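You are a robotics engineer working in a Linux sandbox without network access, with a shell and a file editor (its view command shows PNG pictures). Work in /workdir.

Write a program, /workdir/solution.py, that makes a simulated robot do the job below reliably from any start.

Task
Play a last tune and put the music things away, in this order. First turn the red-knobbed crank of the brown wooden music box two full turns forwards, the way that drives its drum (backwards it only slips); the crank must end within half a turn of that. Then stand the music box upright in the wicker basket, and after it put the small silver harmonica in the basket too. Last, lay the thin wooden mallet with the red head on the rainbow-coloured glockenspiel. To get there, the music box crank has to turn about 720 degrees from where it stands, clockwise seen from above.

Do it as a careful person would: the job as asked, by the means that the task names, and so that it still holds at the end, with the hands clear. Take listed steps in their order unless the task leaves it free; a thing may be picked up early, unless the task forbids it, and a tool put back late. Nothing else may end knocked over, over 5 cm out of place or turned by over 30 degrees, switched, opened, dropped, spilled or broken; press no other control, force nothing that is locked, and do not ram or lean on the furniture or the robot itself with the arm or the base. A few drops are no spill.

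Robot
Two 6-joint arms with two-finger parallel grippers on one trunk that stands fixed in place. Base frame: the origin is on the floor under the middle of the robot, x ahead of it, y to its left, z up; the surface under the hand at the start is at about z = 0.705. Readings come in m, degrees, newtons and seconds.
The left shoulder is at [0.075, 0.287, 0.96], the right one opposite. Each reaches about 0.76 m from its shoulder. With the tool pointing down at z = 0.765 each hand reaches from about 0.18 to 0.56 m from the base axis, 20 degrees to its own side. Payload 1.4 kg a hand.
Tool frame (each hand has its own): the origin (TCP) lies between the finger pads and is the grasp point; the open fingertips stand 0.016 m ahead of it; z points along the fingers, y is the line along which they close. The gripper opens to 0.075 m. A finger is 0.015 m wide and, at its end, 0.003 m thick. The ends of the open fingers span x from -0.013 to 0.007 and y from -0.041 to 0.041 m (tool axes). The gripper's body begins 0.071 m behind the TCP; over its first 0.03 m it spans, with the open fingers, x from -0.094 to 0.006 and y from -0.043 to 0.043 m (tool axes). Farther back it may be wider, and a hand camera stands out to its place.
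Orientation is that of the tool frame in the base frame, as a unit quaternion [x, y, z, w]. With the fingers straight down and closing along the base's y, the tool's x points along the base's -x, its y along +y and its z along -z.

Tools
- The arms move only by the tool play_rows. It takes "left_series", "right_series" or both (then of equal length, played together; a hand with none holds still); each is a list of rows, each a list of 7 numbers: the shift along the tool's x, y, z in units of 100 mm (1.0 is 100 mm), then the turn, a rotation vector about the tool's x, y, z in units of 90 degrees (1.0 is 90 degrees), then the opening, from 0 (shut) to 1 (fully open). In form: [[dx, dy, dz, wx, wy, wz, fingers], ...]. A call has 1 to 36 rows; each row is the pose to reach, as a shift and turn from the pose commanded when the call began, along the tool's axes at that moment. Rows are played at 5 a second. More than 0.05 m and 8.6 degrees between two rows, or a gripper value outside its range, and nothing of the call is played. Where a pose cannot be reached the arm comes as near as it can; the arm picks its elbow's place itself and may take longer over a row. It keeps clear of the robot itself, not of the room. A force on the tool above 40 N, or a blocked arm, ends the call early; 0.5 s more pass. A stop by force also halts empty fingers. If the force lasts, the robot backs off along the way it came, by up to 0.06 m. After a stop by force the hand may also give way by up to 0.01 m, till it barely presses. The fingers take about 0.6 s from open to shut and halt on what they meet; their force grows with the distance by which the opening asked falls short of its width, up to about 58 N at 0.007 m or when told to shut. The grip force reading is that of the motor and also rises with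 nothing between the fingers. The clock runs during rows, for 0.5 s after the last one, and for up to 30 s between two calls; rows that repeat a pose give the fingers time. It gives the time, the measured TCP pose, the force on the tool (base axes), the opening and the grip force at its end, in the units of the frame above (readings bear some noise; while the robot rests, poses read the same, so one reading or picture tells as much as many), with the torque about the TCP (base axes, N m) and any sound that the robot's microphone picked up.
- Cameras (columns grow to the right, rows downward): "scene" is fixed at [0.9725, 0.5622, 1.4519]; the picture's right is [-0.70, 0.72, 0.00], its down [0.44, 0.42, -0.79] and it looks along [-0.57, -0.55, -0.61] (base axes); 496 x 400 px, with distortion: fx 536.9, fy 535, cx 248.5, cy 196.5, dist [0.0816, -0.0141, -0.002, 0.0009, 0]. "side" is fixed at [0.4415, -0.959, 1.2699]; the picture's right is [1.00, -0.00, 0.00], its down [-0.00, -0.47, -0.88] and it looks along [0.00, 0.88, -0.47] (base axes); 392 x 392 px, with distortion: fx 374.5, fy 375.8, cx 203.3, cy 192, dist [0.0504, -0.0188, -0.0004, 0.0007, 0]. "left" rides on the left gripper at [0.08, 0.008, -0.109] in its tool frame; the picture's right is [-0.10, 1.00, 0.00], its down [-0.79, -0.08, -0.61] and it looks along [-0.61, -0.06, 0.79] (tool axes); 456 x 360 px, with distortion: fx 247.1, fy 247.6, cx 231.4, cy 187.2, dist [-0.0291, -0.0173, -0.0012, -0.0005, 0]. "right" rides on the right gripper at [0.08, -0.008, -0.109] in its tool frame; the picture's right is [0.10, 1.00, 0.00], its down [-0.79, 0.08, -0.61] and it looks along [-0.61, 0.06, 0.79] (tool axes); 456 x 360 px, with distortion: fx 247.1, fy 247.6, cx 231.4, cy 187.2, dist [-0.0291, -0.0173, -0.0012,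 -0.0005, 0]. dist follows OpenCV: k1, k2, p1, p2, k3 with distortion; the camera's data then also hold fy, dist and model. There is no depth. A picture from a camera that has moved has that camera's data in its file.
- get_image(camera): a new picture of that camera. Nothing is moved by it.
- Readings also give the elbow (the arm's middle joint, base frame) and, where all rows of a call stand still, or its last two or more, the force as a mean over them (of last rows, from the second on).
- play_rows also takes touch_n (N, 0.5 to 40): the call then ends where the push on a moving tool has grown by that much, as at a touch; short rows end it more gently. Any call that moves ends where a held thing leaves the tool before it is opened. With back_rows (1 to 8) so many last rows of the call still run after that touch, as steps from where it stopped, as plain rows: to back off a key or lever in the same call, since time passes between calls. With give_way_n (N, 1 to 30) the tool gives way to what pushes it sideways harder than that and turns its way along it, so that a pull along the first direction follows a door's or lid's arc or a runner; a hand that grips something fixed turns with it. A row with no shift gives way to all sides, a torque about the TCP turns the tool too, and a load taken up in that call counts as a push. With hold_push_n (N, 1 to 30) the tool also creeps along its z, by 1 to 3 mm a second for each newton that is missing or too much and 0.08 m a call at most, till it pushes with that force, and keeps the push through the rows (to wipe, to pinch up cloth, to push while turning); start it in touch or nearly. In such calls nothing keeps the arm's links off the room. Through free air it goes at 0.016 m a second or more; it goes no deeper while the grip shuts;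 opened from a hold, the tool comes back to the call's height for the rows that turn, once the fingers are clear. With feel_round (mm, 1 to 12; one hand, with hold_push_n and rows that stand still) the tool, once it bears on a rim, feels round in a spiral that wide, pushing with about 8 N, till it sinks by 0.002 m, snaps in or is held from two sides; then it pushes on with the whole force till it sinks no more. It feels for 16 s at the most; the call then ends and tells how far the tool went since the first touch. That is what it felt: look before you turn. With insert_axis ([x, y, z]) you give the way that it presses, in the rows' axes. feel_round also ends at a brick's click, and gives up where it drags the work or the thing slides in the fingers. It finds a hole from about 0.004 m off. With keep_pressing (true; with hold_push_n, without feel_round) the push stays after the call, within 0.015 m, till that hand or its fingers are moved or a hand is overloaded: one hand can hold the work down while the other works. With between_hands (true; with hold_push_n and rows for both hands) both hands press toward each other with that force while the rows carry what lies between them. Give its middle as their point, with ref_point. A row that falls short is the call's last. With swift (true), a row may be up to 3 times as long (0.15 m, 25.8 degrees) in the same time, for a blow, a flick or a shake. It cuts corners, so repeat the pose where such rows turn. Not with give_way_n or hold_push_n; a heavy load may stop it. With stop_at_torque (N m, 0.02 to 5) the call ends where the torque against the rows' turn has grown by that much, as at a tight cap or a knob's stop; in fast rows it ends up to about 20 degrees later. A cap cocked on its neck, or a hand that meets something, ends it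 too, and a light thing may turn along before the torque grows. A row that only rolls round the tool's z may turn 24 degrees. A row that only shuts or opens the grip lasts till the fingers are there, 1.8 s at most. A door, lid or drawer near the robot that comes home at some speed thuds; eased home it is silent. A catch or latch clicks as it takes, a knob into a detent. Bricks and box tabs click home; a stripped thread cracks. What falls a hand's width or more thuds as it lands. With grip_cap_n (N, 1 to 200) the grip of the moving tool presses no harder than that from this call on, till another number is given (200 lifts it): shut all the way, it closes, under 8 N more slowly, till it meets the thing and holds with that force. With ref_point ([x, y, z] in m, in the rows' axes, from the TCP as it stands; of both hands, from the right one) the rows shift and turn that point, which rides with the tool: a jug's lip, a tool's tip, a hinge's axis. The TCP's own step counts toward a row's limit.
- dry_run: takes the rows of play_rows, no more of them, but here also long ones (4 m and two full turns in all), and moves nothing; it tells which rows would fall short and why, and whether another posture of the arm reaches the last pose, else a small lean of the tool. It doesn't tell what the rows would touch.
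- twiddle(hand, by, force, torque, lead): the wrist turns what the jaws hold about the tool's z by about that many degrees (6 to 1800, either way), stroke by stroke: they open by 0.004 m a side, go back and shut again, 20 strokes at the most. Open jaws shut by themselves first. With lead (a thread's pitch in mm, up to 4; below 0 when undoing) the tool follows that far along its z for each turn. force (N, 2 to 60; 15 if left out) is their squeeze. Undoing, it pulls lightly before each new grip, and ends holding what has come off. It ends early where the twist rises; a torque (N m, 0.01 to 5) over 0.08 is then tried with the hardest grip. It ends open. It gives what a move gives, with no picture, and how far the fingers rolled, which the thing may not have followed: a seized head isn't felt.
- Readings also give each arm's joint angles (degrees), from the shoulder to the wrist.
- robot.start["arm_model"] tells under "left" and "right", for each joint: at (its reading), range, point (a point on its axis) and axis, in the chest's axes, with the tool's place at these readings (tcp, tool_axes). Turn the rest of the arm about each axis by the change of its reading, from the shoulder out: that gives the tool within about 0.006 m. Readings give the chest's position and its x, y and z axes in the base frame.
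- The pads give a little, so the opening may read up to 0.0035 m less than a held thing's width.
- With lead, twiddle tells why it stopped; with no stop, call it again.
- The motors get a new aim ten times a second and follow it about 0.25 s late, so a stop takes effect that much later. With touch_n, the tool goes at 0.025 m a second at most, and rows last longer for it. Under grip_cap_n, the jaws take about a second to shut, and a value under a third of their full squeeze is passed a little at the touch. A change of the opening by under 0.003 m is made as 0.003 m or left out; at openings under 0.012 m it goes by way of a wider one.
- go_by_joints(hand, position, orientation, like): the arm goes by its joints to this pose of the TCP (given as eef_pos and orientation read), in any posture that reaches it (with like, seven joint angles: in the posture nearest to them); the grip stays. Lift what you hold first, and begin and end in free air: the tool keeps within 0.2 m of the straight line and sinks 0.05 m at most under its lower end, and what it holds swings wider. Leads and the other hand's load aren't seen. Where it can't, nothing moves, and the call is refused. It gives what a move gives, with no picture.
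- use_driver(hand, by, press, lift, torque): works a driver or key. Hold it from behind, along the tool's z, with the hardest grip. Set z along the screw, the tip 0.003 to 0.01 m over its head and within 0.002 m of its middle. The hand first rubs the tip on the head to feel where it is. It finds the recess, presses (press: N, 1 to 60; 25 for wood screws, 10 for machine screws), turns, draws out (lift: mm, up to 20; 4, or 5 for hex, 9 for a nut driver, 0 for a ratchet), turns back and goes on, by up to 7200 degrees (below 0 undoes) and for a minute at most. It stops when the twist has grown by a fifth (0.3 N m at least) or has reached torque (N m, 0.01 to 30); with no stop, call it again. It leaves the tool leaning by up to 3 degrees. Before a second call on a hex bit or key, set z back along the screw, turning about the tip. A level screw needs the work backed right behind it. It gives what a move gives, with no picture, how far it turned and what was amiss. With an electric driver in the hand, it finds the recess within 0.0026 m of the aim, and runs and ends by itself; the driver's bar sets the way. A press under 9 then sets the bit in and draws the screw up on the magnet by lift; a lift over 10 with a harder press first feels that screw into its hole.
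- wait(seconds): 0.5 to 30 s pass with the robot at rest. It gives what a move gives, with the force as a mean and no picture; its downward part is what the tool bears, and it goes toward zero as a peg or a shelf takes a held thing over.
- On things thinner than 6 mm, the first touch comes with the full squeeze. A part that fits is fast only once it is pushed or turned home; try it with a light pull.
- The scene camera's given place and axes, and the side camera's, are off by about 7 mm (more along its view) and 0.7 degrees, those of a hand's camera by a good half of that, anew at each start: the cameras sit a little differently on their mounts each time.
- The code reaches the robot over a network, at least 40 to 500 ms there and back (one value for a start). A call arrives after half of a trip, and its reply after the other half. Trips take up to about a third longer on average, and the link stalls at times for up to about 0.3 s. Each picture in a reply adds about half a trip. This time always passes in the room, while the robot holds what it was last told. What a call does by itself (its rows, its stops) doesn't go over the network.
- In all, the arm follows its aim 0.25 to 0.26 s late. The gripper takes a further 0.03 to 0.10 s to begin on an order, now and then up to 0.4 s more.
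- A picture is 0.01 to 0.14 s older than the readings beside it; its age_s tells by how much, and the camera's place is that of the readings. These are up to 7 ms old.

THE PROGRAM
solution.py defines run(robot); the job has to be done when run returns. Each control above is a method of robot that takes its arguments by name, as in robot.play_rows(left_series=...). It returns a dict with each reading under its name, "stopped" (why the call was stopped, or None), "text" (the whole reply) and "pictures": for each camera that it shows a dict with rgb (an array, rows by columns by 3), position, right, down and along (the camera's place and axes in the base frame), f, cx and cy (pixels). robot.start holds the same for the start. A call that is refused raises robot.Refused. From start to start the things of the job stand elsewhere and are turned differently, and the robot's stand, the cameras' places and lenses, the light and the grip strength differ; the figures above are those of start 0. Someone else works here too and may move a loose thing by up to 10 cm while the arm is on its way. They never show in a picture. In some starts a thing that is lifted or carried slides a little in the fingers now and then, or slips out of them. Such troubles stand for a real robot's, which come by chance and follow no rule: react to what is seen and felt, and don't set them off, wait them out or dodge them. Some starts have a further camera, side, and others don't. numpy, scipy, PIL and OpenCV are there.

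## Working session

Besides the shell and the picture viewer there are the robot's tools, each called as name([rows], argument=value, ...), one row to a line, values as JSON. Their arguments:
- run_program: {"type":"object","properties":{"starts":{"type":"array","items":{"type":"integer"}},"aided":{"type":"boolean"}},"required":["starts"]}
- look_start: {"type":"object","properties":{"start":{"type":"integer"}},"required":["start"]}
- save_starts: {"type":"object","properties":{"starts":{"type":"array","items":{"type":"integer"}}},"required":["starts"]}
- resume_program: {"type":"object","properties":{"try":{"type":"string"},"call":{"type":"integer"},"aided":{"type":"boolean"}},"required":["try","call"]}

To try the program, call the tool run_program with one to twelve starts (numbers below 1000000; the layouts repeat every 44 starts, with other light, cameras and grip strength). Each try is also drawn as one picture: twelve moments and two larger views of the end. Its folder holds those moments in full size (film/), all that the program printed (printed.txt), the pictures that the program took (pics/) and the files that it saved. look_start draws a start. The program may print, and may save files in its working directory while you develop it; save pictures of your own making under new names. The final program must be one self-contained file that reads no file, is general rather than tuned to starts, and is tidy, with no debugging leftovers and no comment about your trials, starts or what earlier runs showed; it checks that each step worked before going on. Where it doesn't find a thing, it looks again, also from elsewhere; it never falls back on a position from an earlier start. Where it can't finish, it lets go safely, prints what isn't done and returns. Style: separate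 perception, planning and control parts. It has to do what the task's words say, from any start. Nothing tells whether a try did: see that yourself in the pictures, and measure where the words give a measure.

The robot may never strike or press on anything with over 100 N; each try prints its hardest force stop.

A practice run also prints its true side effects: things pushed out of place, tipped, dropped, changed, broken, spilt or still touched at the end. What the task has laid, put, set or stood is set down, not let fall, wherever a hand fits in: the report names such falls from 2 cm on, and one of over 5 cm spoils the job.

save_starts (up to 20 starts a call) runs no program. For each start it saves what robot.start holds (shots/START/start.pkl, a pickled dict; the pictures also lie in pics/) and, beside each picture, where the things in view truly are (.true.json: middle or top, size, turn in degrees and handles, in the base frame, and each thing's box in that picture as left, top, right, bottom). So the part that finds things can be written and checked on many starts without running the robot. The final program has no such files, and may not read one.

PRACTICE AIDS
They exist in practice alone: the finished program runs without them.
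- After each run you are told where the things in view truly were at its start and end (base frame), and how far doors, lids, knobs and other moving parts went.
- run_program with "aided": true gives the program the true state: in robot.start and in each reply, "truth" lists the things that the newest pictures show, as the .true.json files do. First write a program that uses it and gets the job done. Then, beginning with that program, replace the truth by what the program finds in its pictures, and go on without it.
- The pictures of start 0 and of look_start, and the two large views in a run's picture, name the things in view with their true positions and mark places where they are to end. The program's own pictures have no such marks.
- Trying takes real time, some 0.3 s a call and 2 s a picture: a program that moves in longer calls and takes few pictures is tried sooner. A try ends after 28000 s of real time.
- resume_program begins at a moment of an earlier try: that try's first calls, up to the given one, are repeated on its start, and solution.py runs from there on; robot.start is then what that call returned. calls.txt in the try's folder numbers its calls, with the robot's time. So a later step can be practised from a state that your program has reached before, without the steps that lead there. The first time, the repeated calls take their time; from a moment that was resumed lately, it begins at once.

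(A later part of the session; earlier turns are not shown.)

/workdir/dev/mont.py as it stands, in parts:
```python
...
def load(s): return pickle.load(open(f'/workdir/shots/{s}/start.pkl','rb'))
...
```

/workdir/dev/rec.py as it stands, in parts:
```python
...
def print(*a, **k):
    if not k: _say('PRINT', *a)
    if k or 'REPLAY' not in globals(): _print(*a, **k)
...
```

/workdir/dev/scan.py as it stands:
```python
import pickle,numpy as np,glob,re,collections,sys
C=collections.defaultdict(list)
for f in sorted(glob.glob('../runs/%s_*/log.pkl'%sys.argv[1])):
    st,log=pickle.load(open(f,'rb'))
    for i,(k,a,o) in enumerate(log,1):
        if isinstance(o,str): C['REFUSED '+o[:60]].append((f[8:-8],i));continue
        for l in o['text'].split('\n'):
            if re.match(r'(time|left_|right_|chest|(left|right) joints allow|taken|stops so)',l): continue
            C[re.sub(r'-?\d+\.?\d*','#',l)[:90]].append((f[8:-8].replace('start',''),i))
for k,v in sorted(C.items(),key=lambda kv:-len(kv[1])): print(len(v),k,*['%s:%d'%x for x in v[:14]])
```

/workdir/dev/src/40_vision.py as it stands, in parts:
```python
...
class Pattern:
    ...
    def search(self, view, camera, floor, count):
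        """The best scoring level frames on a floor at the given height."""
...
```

run_program(starts=[147,191,71,88,90,95], aided=true)

```text
start 147: the program ran to its end; ended at 259 s after 126 calls; force stops 0; side effects: none; picture: runs/020_start147/film.png
truly, at the start (base frame, m): music box crank middle [0.445, 0.067, 0.812], turned to -0.0 degrees (shut 0.0, open 360.0); music box middle [0.462, 0.124, 0.744], turned -117.0 degrees; basket top [0.5, 0.413, 0.713], turned 0.0 degrees; harmonica middle [0.249, 0.382, 0.715], turned -177.0 degrees; wicker basket middle [0.5, 0.413, 0.77], turned 0.0 degrees; glockenspiel mallet middle [0.272, -0.148, 0.713], turned 130.0 degrees; toy glockenspiel middle [0.449, -0.126, 0.718], turned -75.0 degrees; green hexagon block middle [0.608, -0.186, 0.724], turned -39.0 degrees; yellow triangle block middle [0.635, -0.13, 0.724], turned -56.0 degrees; blue cylinder block middle [0.608, -0.08, 0.724], turned -73.0 degrees; music box drum middle [0.475, 0.125, 0.769], turned to 0.0 degrees (shut 0.0, open 360.0); red cube block middle [0.63, -0.027, 0.721], turned -90.0 degrees; shape sorter lid middle [0.763, -0.102, 0.794], turned to -0.0 degrees (shut 0.0, open 115.0); blue stacking ring middle [0.585, 0.043, 0.714], turned -90.0 degrees; shape sorter box middle [0.765, -0.102, 0.747], turned -90.0 degrees
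truly, at the end (base frame, m): music box crank middle [0.409, 0.47, 0.82], turned to 717.2 degrees (shut 0.0, open 360.0); music box middle [0.421, 0.412, 0.752], turned 90.0 degrees; basket top [0.5, 0.413, 0.713], turned 0.0 degrees; harmonica middle [0.546, 0.386, 0.723], turned -139.0 degrees; wicker basket middle [0.5, 0.413, 0.77], turned 0.0 degrees; glockenspiel mallet middle [0.444, -0.11, 0.738], turned -76.0 degrees; toy glockenspiel middle [0.451, -0.126, 0.718], turned -76.0 degrees; music box drum middle [0.41, 0.405, 0.777], turned to 40.3 degrees (shut 0.0, open 360.0)
truly, parts that move: music box crank turns from 0 (shut) to 360 (open) degrees: -0 at the start, -0 to 724.5 on the way, 717.2 at the end; music box drum turns from 0 (shut) to 360 (open) degrees: 0 at the start, 0 to 40.3 on the way, 40.3 at the end; shape sorter lid turns from 0 (shut) to 115 (open) degrees: -0 at the start, -0 to -0 on the way, -0 at the end; left birch drawer slides from 0 (shut) to 304 (open) mm: 0 at the start, 0 to 0 on the way, 0 at the end; top grey drawer slides from 0 (shut) to 296 (open) mm: 0 at the start, 0 to 0 on the way, 0 at the end; middle grey drawer slides from 0 (shut) to 296 (open) mm: 0 at the start, 0 to 0 on the way, 0 at the end; middle birch drawer slides from 0 (shut) to 304 (open) mm: 0 at the start, 0 to 0 on the way, 0 at the end

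start 191: the program ran to its end; ended at 311 s after 150 calls; force stops 0; side effects: none; picture: runs/020_start191/film.png
truly, at the start (base frame, m): music box crank middle [0.445, 0.067, 0.812], turned to -0.0 degrees (shut 0.0, open 360.0); music box middle [0.462, 0.124, 0.744], turned -117.0 degrees; basket top [0.5, 0.413, 0.713], turned 0.0 degrees; harmonica middle [0.249, 0.382, 0.715], turned -177.0 degrees; wicker basket middle [0.5, 0.413, 0.77], turned 0.0 degrees; glockenspiel mallet middle [0.272, -0.148, 0.713], turned 130.0 degrees; toy glockenspiel middle [0.449, -0.126, 0.718], turned -75.0 degrees; green hexagon block middle [0.608, -0.186, 0.724], turned -39.0 degrees; yellow triangle block middle [0.635, -0.13, 0.724], turned -56.0 degrees; blue cylinder block middle [0.608, -0.08, 0.724], turned -73.0 degrees; music box drum middle [0.475, 0.125, 0.769], turned to 0.0 degrees (shut 0.0, open 360.0); red cube block middle [0.63, -0.027, 0.721], turned -90.0 degrees; shape sorter lid middle [0.763, -0.102, 0.794], turned to -0.0 degrees (shut 0.0, open 115.0); blue stacking ring middle [0.585, 0.043, 0.714], turned -90.0 degrees; shape sorter box middle [0.765, -0.102, 0.747], turned -90.0 degrees
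truly, at the end (base frame, m): music box crank middle [0.402, 0.46, 0.82], turned to 711.5 degrees (shut 0.0, open 360.0); music box middle [0.419, 0.403, 0.752], turned 91.0 degrees; basket top [0.5, 0.413, 0.713], turned 0.0 degrees; harmonica middle [0.547, 0.383, 0.723], turned -134.0 degrees; wicker basket middle [0.5, 0.413, 0.77], turned 0.0 degrees; glockenspiel mallet middle [0.44, -0.108, 0.738], turned -74.0 degrees; toy glockenspiel middle [0.449, -0.126, 0.718], turned -75.0 degrees; music box drum middle [0.408, 0.395, 0.777], turned to 43.5 degrees (shut 0.0, open 360.0)
truly, parts that move: music box crank turns from 0 (shut) to 360 (open) degrees: -0 at the start, -0 to 735.5 on the way, 711.5 at the end; music box drum turns from 0 (shut) to 360 (open) degrees: 0 at the start, 0 to 43.5 on the way, 43.5 at the end; shape sorter lid turns from 0 (shut) to 115 (open) degrees: -0 at the start, -0 to -0 on the way, -0 at the end; left birch drawer slides from 0 (shut) to 304 (open) mm: 0 at the start, 0 to 0 on the way, 0 at the end; top grey drawer slides from 0 (shut) to 296 (open) mm: 0 at the start, 0 to 0 on the way, 0 at the end; middle grey drawer slides from 0 (shut) to 296 (open) mm: 0 at the start, 0 to 0 on the way, 0 at the end; middle birch drawer slides from 0 (shut) to 304 (open) mm: 0 at the start, 0 to 0 on the way, 0 at the end
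Trying again: the left arm was stopped in row 6 (left hand): the held thing left the tool; the commanded pose is now the measured one.
Trying again: the music box left the fingers.
Trying again: the left arm was stopped in row 11 (left hand): the held thing left the tool; the commanded pose is now the measured one.
Trying again: the music box left the fingers.

start 71: the program ran to its end; ended at 270 s after 137 calls; force stops 0; side effects: none; picture: runs/020_start71/film.png
truly, at the start (base frame, m): music box crank middle [0.434, -0.205, 0.812], turned to -0.0 degrees (shut 0.0, open 360.0); music box middle [0.484, -0.237, 0.744], turned 136.0 degrees; basket top [0.649, 0.097, 0.713], turned 24.0 degrees; harmonica middle [0.357, 0.095, 0.715], turned -62.0 degrees; wicker basket middle [0.649, 0.097, 0.77], turned 24.0 degrees; glockenspiel mallet middle [0.302, -0.318, 0.713], turned 73.0 degrees; toy glockenspiel middle [0.486, -0.503, 0.718], turned 74.0 degrees; music box drum middle [0.481, -0.25, 0.769], turned to 0.0 degrees (shut 0.0, open 360.0); blue stacking ring middle [0.635, -0.256, 0.714], turned -90.0 degrees
truly, at the end (base frame, m): music box crank middle [0.723, 0.187, 0.82], turned to 717.9 degrees (shut 0.0, open 360.0); music box middle [0.674, 0.152, 0.752], turned 24.0 degrees; basket top [0.649, 0.097, 0.713], turned 24.0 degrees; harmonica middle [0.589, 0.032, 0.723], turned 87.0 degrees; wicker basket middle [0.649, 0.097, 0.77], turned 24.0 degrees; glockenspiel mallet middle [0.48, -0.518, 0.738], turned 74.0 degrees; toy glockenspiel middle [0.486, -0.503, 0.718], turned 74.0 degrees
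truly, parts that move: music box crank turns from 0 (shut) to 360 (open) degrees: -0 at the start, -0 to 717.9 on the way, 717.9 at the end; music box drum turns from 0 (shut) to 360 (open) degrees: 0 at the start, 0 to 39.9 on the way, 39.9 at the end; middle birch drawer slides from 0 (shut) to 304 (open) mm: 0 at the start, 0 to 0 on the way, 0 at the end; left birch drawer slides from 0 (shut) to 304 (open) mm: 0 at the start, 0 to 0 on the way, 0 at the end; shape sorter lid turns from 0 (shut) to 115 (open) degrees: -0 at the start, -0 to -0 on the way, -0 at the end

start 88: the program ran to its end; ended at 368 s after 153 calls; force stops 0; side effects: none; picture: runs/020_start88/film.png
truly, at the start (base frame, m): music box crank middle [0.365, -0.095, 0.812], turned to -0.0 degrees (shut 0.0, open 360.0); music box middle [0.341, -0.149, 0.744], turned 56.0 degrees; basket top [0.569, 0.172, 0.713], turned 49.0 degrees; harmonica middle [0.26, 0.149, 0.715], turned -14.0 degrees; wicker basket middle [0.569, 0.172, 0.77], turned 49.0 degrees; glockenspiel mallet middle [0.318, -0.415, 0.713], turned 100.0 degrees; toy glockenspiel middle [0.46, -0.384, 0.718], turned -90.0 degrees; music box drum middle [0.328, -0.149, 0.769], turned to 0.0 degrees (shut 0.0, open 360.0); blue stacking ring middle [0.585, -0.214, 0.714], turned -90.0 degrees
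truly, at the end (base frame, m): music box crank middle [0.587, 0.087, 0.82], turned to 706.0 degrees (shut 0.0, open 360.0); music box middle [0.533, 0.113, 0.752], turned -44.0 degrees; basket top [0.569, 0.172, 0.713], turned 49.0 degrees; harmonica middle [0.59, 0.227, 0.723], turned -130.0 degrees; wicker basket middle [0.569, 0.172, 0.77], turned 49.0 degrees; glockenspiel mallet middle [0.455, -0.364, 0.738], turned -92.0 degrees; toy glockenspiel middle [0.463, -0.385, 0.718], turned -90.0 degrees
truly, parts that move: music box crank turns from 0 (shut) to 360 (open) degrees: -0 at the start, -0 to 713.9 on the way, 706 at the end; music box drum turns from 0 (shut) to 360 (open) degrees: 0 at the start, 0 to 39.9 on the way, 39.9 at the end; left birch drawer slides from 0 (shut) to 304 (open) mm: 0 at the start, 0 to 0 on the way, 0 at the end; middle birch drawer slides from 0 (shut) to 304 (open) mm: 0 at the start, 0 to 0 on the way, 0 at the end; shape sorter lid turns from 0 (shut) to 115 (open) degrees: -0 at the start, -0 to -0 on the way, -0 at the end
Trying again: the left arm was stopped in row 7 (left hand): the held thing left the tool; the commanded pose is now the measured one.
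Trying again: the music box left the fingers.

start 90: the program ran to its end; ended at 291 s after 166 calls; force stops 0; side effects: none; picture: runs/020_start90/film.png
truly, at the start (base frame, m): music box crank middle [0.45, 0.228, 0.812], turned to -0.0 degrees (shut 0.0, open 360.0); music box middle [0.463, 0.17, 0.744], turned 92.0 degrees; basket top [0.6, 0.435, 0.713], turned 0.0 degrees; harmonica middle [0.375, 0.489, 0.715], turned 78.0 degrees; wicker basket middle [0.6, 0.435, 0.77], turned 0.0 degrees; glockenspiel mallet middle [0.421, -0.153, 0.713], turned -74.0 degrees; toy glockenspiel middle [0.56, -0.105, 0.718], turned -90.0 degrees; middle birch drawer middle [0.481, -0.328, 0.591], slid to 0.0 (shut 0.0, open 0.304); music box drum middle [0.452, 0.163, 0.769], turned to 0.0 degrees (shut 0.0, open 360.0); green hexagon block middle [0.708, -0.164, 0.724], turned -39.0 degrees; yellow triangle block middle [0.735, -0.108, 0.724], turned -56.0 degrees; blue cylinder block middle [0.708, -0.058, 0.724], turned -73.0 degrees
truly, at the end (base frame, m): music box crank middle [0.478, 0.453, 0.82], turned to 724.2 degrees (shut 0.0, open 360.0); music box middle [0.536, 0.463, 0.752], turned -179.0 degrees; basket top [0.6, 0.442, 0.713], turned 2.0 degrees; harmonica middle [0.631, 0.393, 0.723], turned 17.0 degrees; wicker basket middle [0.6, 0.442, 0.77], turned 2.0 degrees; glockenspiel mallet middle [0.561, -0.126, 0.738], turned 91.0 degrees; toy glockenspiel middle [0.56, -0.105, 0.718], turned -90.0 degrees; music box drum middle [0.543, 0.452, 0.777], turned to 40.6 degrees (shut 0.0, open 360.0)
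truly, parts that move: music box crank turns from 0 (shut) to 360 (open) degrees: -0 at the start, -0 to 729.8 on the way, 724.2 at the end; middle birch drawer slides from 0 (shut) to 304 (open) mm: 0 at the start, 0 to 0 on the way, 0 at the end; music box drum turns from 0 (shut) to 360 (open) degrees: 0 at the start, 0 to 40.6 on the way, 40.6 at the end; left birch drawer slides from 0 (shut) to 304 (open) mm: 0 at the start, 0 to 0 on the way, 0 at the end; top grey drawer slides from 0 (shut) to 296 (open) mm: 0 at the start, 0 to 0 on the way, 0 at the end; middle grey drawer slides from 0 (shut) to 296 (open) mm: 0 at the start, 0 to 0 on the way, 0 at the end; shape sorter lid turns from 0 (shut) to 115 (open) degrees: -0 at the start, -0 to -0 on the way, -0 at the end
Trying again: the left arm was stopped in row 10 (left hand): the held thing left the tool; the commanded pose is now the measured one.
Trying again: the harmonica left the fingers.

start 95: the program ran to its end; ended at 256 s after 133 calls; force stops 0; side effects: none; picture: runs/020_start95/film.png
truly, at the start (base frame, m): music box crank middle [0.433, -0.29, 0.812], turned to -0.0 degrees (shut 0.0, open 360.0); music box middle [0.46, -0.237, 0.744], turned -127.0 degrees; basket top [0.585, 0.253, 0.713], turned -15.0 degrees; harmonica middle [0.266, -0.02, 0.715], turned 160.0 degrees; wicker basket middle [0.585, 0.253, 0.77], turned -15.0 degrees; glockenspiel mallet middle [0.272, -0.329, 0.713], turned 134.0 degrees; toy glockenspiel middle [0.444, -0.452, 0.718], turned -81.0 degrees; music box drum middle [0.473, -0.238, 0.769], turned to 0.0 degrees (shut 0.0, open 360.0)
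truly, at the end (base frame, m): music box crank middle [0.599, 0.281, 0.82], turned to 723.6 degrees (shut 0.0, open 360.0); music box middle [0.541, 0.289, 0.752], turned -16.0 degrees; harmonica middle [0.595, 0.2, 0.723], turned -179.0 degrees; wicker basket middle [0.585, 0.253, 0.77], turned -15.0 degrees; glockenspiel mallet middle [0.447, -0.469, 0.738], turned 98.0 degrees; toy glockenspiel middle [0.444, -0.452, 0.718], turned -81.0 degrees
truly, parts that move: music box crank turns from 0 (shut) to 360 (open) degrees: -0 at the start, -0 to 725.4 on the way, 723.6 at the end; music box drum turns from 0 (shut) to 360 (open) degrees: 0 at the start, 0 to 40.3 on the way, 40.3 at the end; middle birch drawer slides from 0 (shut) to 304 (open) mm: 0 at the start, 0 to 0 on the way, 0 at the end; shape sorter lid turns from 0 (shut) to 115 (open) degrees: -0 at the start, -0 to -0 on the way, -0 at the end; left birch drawer slides from 0 (shut) to 304 (open) mm: 0 at the start, 0 to 0 on the way, 0 at the end; right birch drawer slides from 0 (shut) to 304 (open) mm: 0 at the start, 0 to 0 on the way, 0 at the end; small spray bottle trigger turns from 0 (shut) to 20 (open) degrees: -0 at the start, -0 to -0 on the way, -0 at the end; dial turns from 0 (shut) to 355 (open) degrees: 0 at the start, 0 to 0 on the way, 0 at the end
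```

```bash
cd /workdir/dev; python scan.py 020; awk '/push harmonica/{c++} c>=1' ../runs/020_start147/trace.txt | grep -E "push|follow|locate harmo|transfer" | sed -n 2,22p | cut -c1-130; cat > frc.py <<'E'
import glob,re,numpy as np,sys
R=[]
for f in sorted(glob.glob('../runs/%s_*/trace.txt'%sys.argv[1])):
    for l in open(f):
        m=re.search(r'follow (.) to \((\S+) (\S+) (\S+) .*lean (\d+) el (\d+) off \[(.*?)\] F \[(.*?)\] w (\S+)',l)
        if m and float(m[4])<.87:
            off=np.linalg.norm(eval(m[7]));F=np.linalg.norm(eval(m[8]))
            if (off>13 and not .0072<float(m[9])<.013) or F>15: print(f[8:-10].replace('start',''),l[:100].strip())
E
python frc.py 020;  python frc.py 019
```

```text
4 stopped in row # (left hand): the held thing left the tool; the commanded pose is now the  020_191:52 020_191:63 020_88:50 020_90:70
 42 transfer music box left g[4] cost 1.0 (0.422 0.411 0.713 90) 
 43 follow r to (0.200 -0.560 1.000 120) lean 0 el 83 off [-4, -1, 2] F [2, -4, 2] w 0.0751 
 44 follow l to (0.455 0.091 0.887 -117) lean 8 el 66 off [-1, -5, -1] F [-7, 4, -2] w 0.0520 
 46 follow l to (0.455 0.090 0.814 -117) lean 8 el 76 off [-2, -1, -1] F [-2, 0, 1] w 0.0520 
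 48 follow l to (0.455 0.090 0.779 -117) lean 8 el 78 off [1, 0, 2] F [0, 0, 3] w 0.0520 
 51 follow l to (0.455 0.091 0.948 -117) lean 8 el 52 off [4, 0, 5] F [1, -2, -4] w 0.0296 
 53 follow l to (0.410 0.439 0.948 90) lean 10 el 82 off [1, 1, 2] F [-2, -2, -3] w 0.0296 
 55 locate harmo ok (0.242 0.382 0.705 179) sc 0.57/0.1 le 0.49/0.5 +8 true (0.249 0.382 -177) 
 56 follow l to (0.410 0.437 0.948 89) lean 10 el 82 off [1, 2, 4] F [0, 1, -4] w 0.0296 
 57 follow l to (0.410 0.437 0.821 89) lean 10 el 102 off [2, 1, 3] F [0, 1, -2] w 0.0296 
 60 follow l to (0.410 0.437 0.786 89) lean 10 el 104 off [-3, 0, 4] F [-4, -1, 6] w 0.0296 
 62 follow l to (0.411 0.438 0.887 89) lean 10 el 94 off [-2, -2, -2] F [0, 0, -2] w 0.0456 
 64 locate harmo UNSEEN (0.242 0.382 0.705 179) sc 0.57/0.1 le 0.39/0.3 +8 true (0.249 0.382 -177) 
 66 locate harmo UNSEEN (0.241 0.382 0.705 179) sc 0.57/0.1 le 0.41/0.3 +8 true (0.249 0.382 -177) 
 67 follow l to (0.260 0.391 0.930 -156) lean 15 el 105 off [0, -1, 1] F [4, 1, 0] w 0.0456 
 69 locate harmo ok (0.242 0.382 0.705 -179) le 0.85/0.9 sc 0.55/0.2 true (0.249 0.382 -177) 
 69 push harmonica left g[]* cost 4.0 (0.245 0.202 0.705 -179) 
 69 push harmonica left g[]* cost 4.0 (0.245 0.202 0.705 -179) 
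 70 follow l to (0.241 0.415 0.887 -89) lean 0 el 128 off [0, 1, 1] F [2, 0, 0] w 0.0496 
 71 locate harmo ok (0.241 0.382 0.706 -179) le 0.58/1.0 +2 true (0.249 0.382 -177) 
 72 follow l to (0.240 0.416 0.763 -89) lean 0 el 142 off [-1, 0, -2] F [-2, 1, 2] w 0.0496 
020_71 107 follow l to (0.589 0.010 0.730 -98) lean 20 el 36 off [5, -3, 13] F [-7, 3, 5] w 0.0274
020_88 71 follow l to (0.548 0.102 0.802 138) lean 12 el 38 off [7, -5, 10] F [1, -1, 3] w 0.0296
020_90 79 follow l to (0.568 0.326 0.860 -180) lean 12 el 39 off [3, 0, 13] F [0, -1, 2] w 0.0560
020_90 85 follow l to (0.570 0.241 0.825 -180) lean 10 el 38 off [-4, 23, -7] F [-16, 4, -2] w 0.0084
019_172 52 follow l to (0.562 0.196 0.823 -86) lean 0 el 48 off [7, 1, 4] F [15, -1, -2] w 0.0087
019_172 177 follow r to (0.423 -0.008 0.726 -111) lean 7 el 34 off [0, 2, 13] F [1, 1, 7] w 0.0274
019_172 197 follow l to (0.623 0.160 0.768 90) lean 32 el 37 off [-3, 1, -6] F [-16, 2, 0] w 0.0274
019_185 127 follow l to (0.603 0.109 0.721 -82) lean 16 el 32 off [6, -1, 13] F [8, -1, 5] w 0.0274
```

View /workdir/runs/020_start147/film.png

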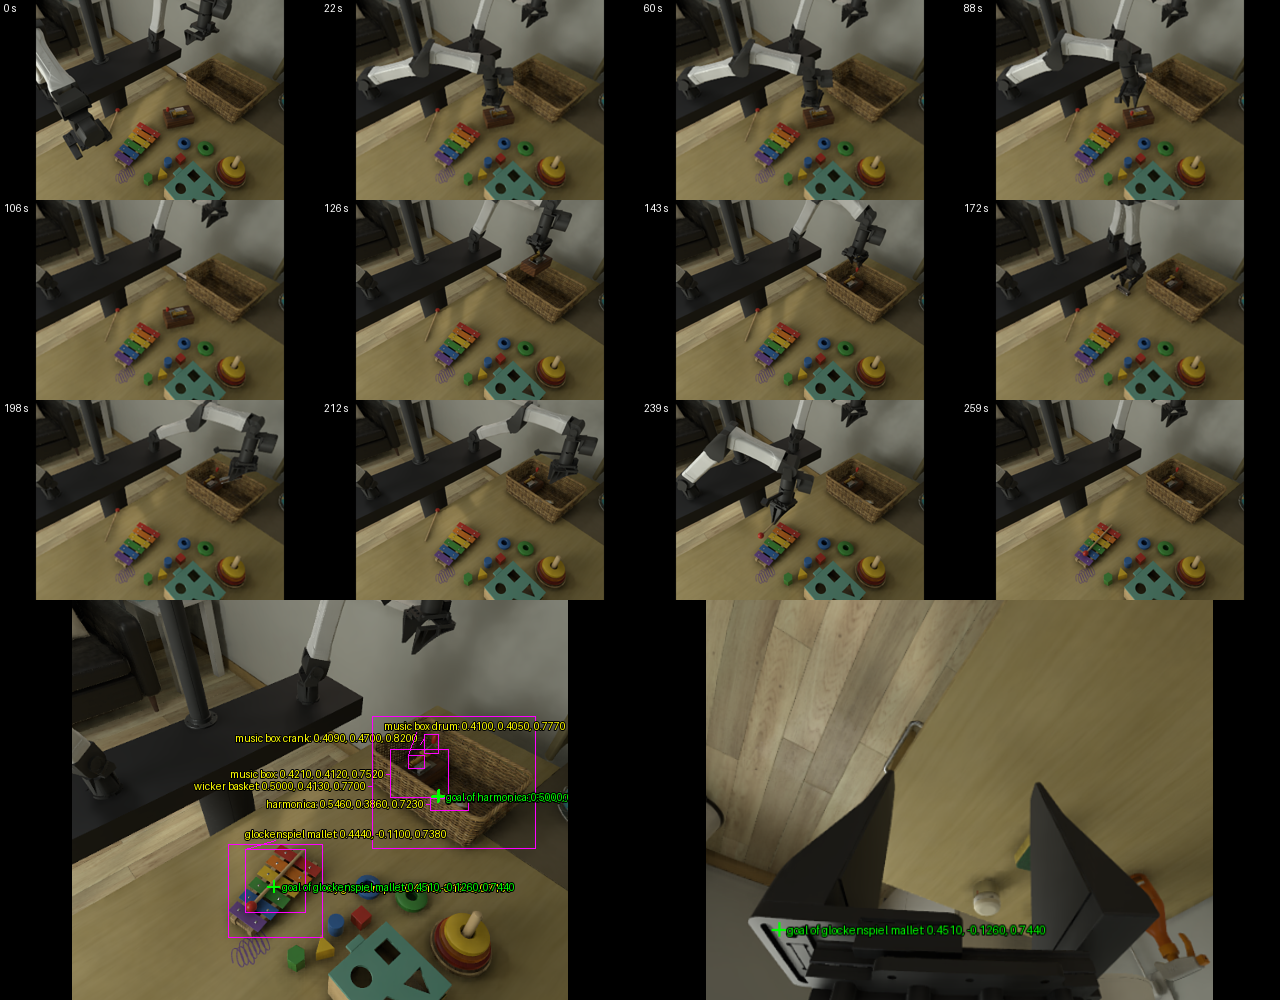

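```bash
cd /workdir/dev; python - <<'E'
import pickle,numpy as np,glob
for f in sorted(glob.glob('../runs/0[12]*_*/log.pkl')):
    if '016' in f or '017' in f: continue
    st,log=pickle.load(open(f,'rb'));grip=None;n=0
    for i,(k,a,o) in enumerate(log,1):
        if isinstance(o,str) or k!='play_rows': continue
        s='left' if 'left_series' in a else 'right'
        if 'grip_cap_n' in a: grip=o if a[s+'_series'][-1][6]==0 else None;n=0
        n+=1
        if o['stopped'] and 'left the tool' in o['stopped']:
            d=np.array(o[s+'_eef_pos'])-grip[s+'_eef_pos']
            print(f[8:-8],i,'box' if grip[s+'_eef_pos'][2]>.76 else 'harm/mallet','call',n-1,'dz %.3f dxy %.3f dt %.1f'%(d[2],np.hypot(*d[:2]),o['time']-grip['time']),'thud' in o['text'])
E
```

```text
010_start11 92 harm/mallet call 1 dz 0.161 dxy 0.002 dt 2.8 False
012_start0 105 harm/mallet call 1 dz 0.163 dxy 0.002 dt 2.7 True
012_start10 33 box call 1 dz 0.150 dxy 0.006 dt 2.9 False
013_start8 75 box call 1 dz 0.103 dxy 0.010 dt 2.5 False
014_start14 57 box call 2 dz 0.204 dxy 0.078 dt 5.9 True
015_start33 51 box call 1 dz 0.094 dxy 0.006 dt 2.6 False
015_start34 119 harm/mallet call 1 dz 0.098 dxy 0.001 dt 2.3 False
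015_start36 100 harm/mallet call 1 dz 0.093 dxy 0.003 dt 2.4 False
015_start38 104 harm/mallet call 4 dz 0.044 dxy 0.334 dt 18.1 False
018_start128 216 harm/mallet call 1 dz 0.073 dxy 0.003 dt 2.1 False
018_start128 236 harm/mallet call 4 dz 0.034 dxy 0.300 dt 16.2 False
018_start131 106 box call 3 dz 0.129 dxy 0.170 dt 9.7 True
019_start127 104 harm/mallet call 3 dz 0.168 dxy 0.256 dt 11.9 False
019_start172 121 box call 1 dz 0.110 dxy 0.009 dt 2.4 False
019_start172 133 box call 1 dz 0.106 dxy 0.008 dt 2.7 False
019_start67 115 harm/mallet call 1 dz 0.097 dxy 0.001 dt 2.2 False
019_start67 128 harm/mallet call 1 dz 0.096 dxy 0.001 dt 2.3 False
020_start191 52 box call 1 dz 0.093 dxy 0.004 dt 2.2 False
020_start191 63 box call 1 dz 0.165 dxy 0.003 dt 3.2 False
020_start88 50 box call 1 dz 0.083 dxy 0.009 dt 2.2 False
020_start90 70 harm/mallet call 1 dz 0.150 dxy 0.002 dt 2.8 False
```

```bash
cd /workdir/dev; cat core.py; awk 'length>120{print FILENAME":"FNR": "$0}' src/*.py | sed 's/src\///; s/  */ /g' | cut -c1-190; python -m pyflakes --version 2>&1 | head -1; python -m black --version 2>&1 | head -1
```

```text
import glob
def src(*only):
    return '\n\n'.join(open(f).read() for f in sorted(glob.glob('/workdir/dev/src/*.py')) if not only or f.split('/')[-1][:2] in only)
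def use(g,*only):
    for f in sorted(glob.glob('/workdir/dev/src/*.py')):
        if not only or f.split('/')[-1][:2] in only: exec(compile(open(f).read(),f,'exec'),g)
17_bodies.py:12: walls.append((spin @ shift([depth + 0.0145, 0, 0.064]) @ turn(Y, 5 * DEG), np.array([0.008, length + 0.029, 0.066])))
17_bodies.py:37: points.append(carry(frame, np.unique(np.vstack([block(xs, ys[[0, -1]], zs), block(xs[[0, -1]], ys, zs)]), axis=0)))
17_bodies.py:54: balls += [(*point, 0) for point in block(xs, (width / 2 + 0.003 + 0.021 * up ** 1.4) * BOTH, [0.0165 - 0.071 * up])]
40_vision.py:207: cells = spread(depth >= min(shape.cell, 0.6 * depth.max()), int(np.clip(np.sqrt((depth > 0).sum()) / 3, 6, 30)))
47_world.py:73: cells = np.round((points[..., :2] - self.CELLS[0, 0, :2]) / self.CELL).astype(int).clip(0, np.array(self.seen_bare.shape) - 1)
47_world.py:135: solids = [np.maximum(corners, [-np.inf, -np.inf, height]) for corners in solids if corners[:, 2].max() > height + 0.01]
47_world.py:151: frame = frames[np.argmax(pattern.score(view, frames) - 0.006 * (offsets @ np.linalg.inv(doubt) * offsets).sum(1))]
47_world.py:190: """Bring a thing's frame up to date, searching the views if it seems to be elsewhere. Returns whether it was seen."""
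47_world.py:208: if name in (BASKET, HARMONICA) and name in self.belief.anchors and apart(self.frame(name), belief.thing(name))[1] > np.pi / 2:
47_world.py:214: return name == BASKET or not any(within(place, 0.7 * np.abs(SHAPES[other].corners).max(0)[:2], [frame[:3, 3]])[0]
47_world.py:215: for other, place in self.resting().items() if other not in (name, HOSTS.get(name)))
47_world.py:234: scores += weight * (sample(dimmed, inner, cv2.BORDER_CONSTANT).mean(1) - 0.7 * sample(redness, outer).mean(1))
50_reach.py:111: for shares, (easy, most), count in (([0.0], lean_limits, None), ([0.25, 0.5, 0.75, 1.0], (35 * DEG, MOST_LEAN), keep)):
50_reach.py:152: radius, height, tilt = grid(np.arange(0.22, 0.56, 0.02), np.arange(0.9, 1.15, 0.03), np.arange(-20, 61, 5) * DEG)
50_reach.py:158: fine = (self.margin(joints) > 5 * DEG) & (body.lowest(tools) > CRUISE) & (clearance(tools, body.balls, TRUNK) > 0.03)
55_plans.py:47: SKEWS = [(np.eye(4), 0.0)] + [(turn(axis, sign * angle * DEG), 1.0) for axis, angle in ((X, 15), (Z, 20)) for sign in BOTH]
55_plans.py:49: PICK_LEAN = {BOX: np.radians([9, 24]), HARMONICA: np.radians([9, 22]), MALLET: np.radians([15, 34]), BASKET: np.radians([14, 32])}
55_plans.py:119: approach, tips = shift(grip.frame[:3, 3]) @ skew @ shift(-grip.frame[:3, 3]) @ grip.frame, finger_tips(grip.opening)
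55_plans.py:139: for grip in [grip for grip in GRIPS[HARMONICA] if grip.frame[0, 3] == 0 and grip.frame[0, 2] >= 0 < grip.frame[1, 1]]:
55_plans.py:141: body, fine = Body.holding(HARMONICA, inverse(grip.frame), grip.width + LET_GO), np.flatnonzero(costs < 6)[:50]
55_plans.py:143: options.append((costs[fine], reach.column(frames[fine] @ grip.frame, body, np.array([0, 0.3]))[0], body))
55_plans.py:182: frames = level(*random.uniform((0.25, -0.45), (0.56, 0.45), (8000, 2)).T, TABLE, random.uniform(0, 2 * np.pi, 8000))
55_plans.py:192: onward = np.min([way.cost + way.grip.cost + self.pick_costs(name, way.side, way.grip.opening, spots @ way.grip.frame, things)
55_plans.py:223: free &= self.world.on_table(frames[:, :3, 3]) & (clearance(frames, as_balls(outline), obstacles_of(things, name)) > 0.005)
55_plans.py:224: costs = np.maximum.accumulate(np.where(free, self.pick_costs(name, side, grip.opening, tools, things), np.inf))
55_plans.py:240: if not (known_free or borne and self.world.bare(swept).all()) or clearance(np.eye(4), as_balls(swept), others) < 0.012:
55_plans.py:259: return sum(min(self.least_pick_cost(name, state), push.cost if push else np.inf) for name, push in pushes.items())
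55_plans.py:267: nearer = unit(min((reach.arm.points[0, :2] - basket[:2, 3] for reach in self.reach.values()), key=np.linalg.norm))
55_plans.py:305: return self.reach[side].rate(tools, self.body, obstacles_of(things, BOX), np.radians([20, 42])).reshape(len(boxes), len(cranks))
60_control.py:107: return [self.world.develop(camera, self.robot.get_image(camera=camera)["pictures"][camera]) for camera in cameras]
70_job.py:108: return Body.holding(name, inverse(self.world.tool(side)) @ self.world.frame(name), self.world.widths[side] + LET_GO)
70_job.py:311: way = self.mover.staging(BOX, things, self.mover.picks(BOX, things), self.mover.finishes(BOX, self.mover.finisher(BOX, things)),
python3.13: No module named pyflakes
python3.13: No module named black
```

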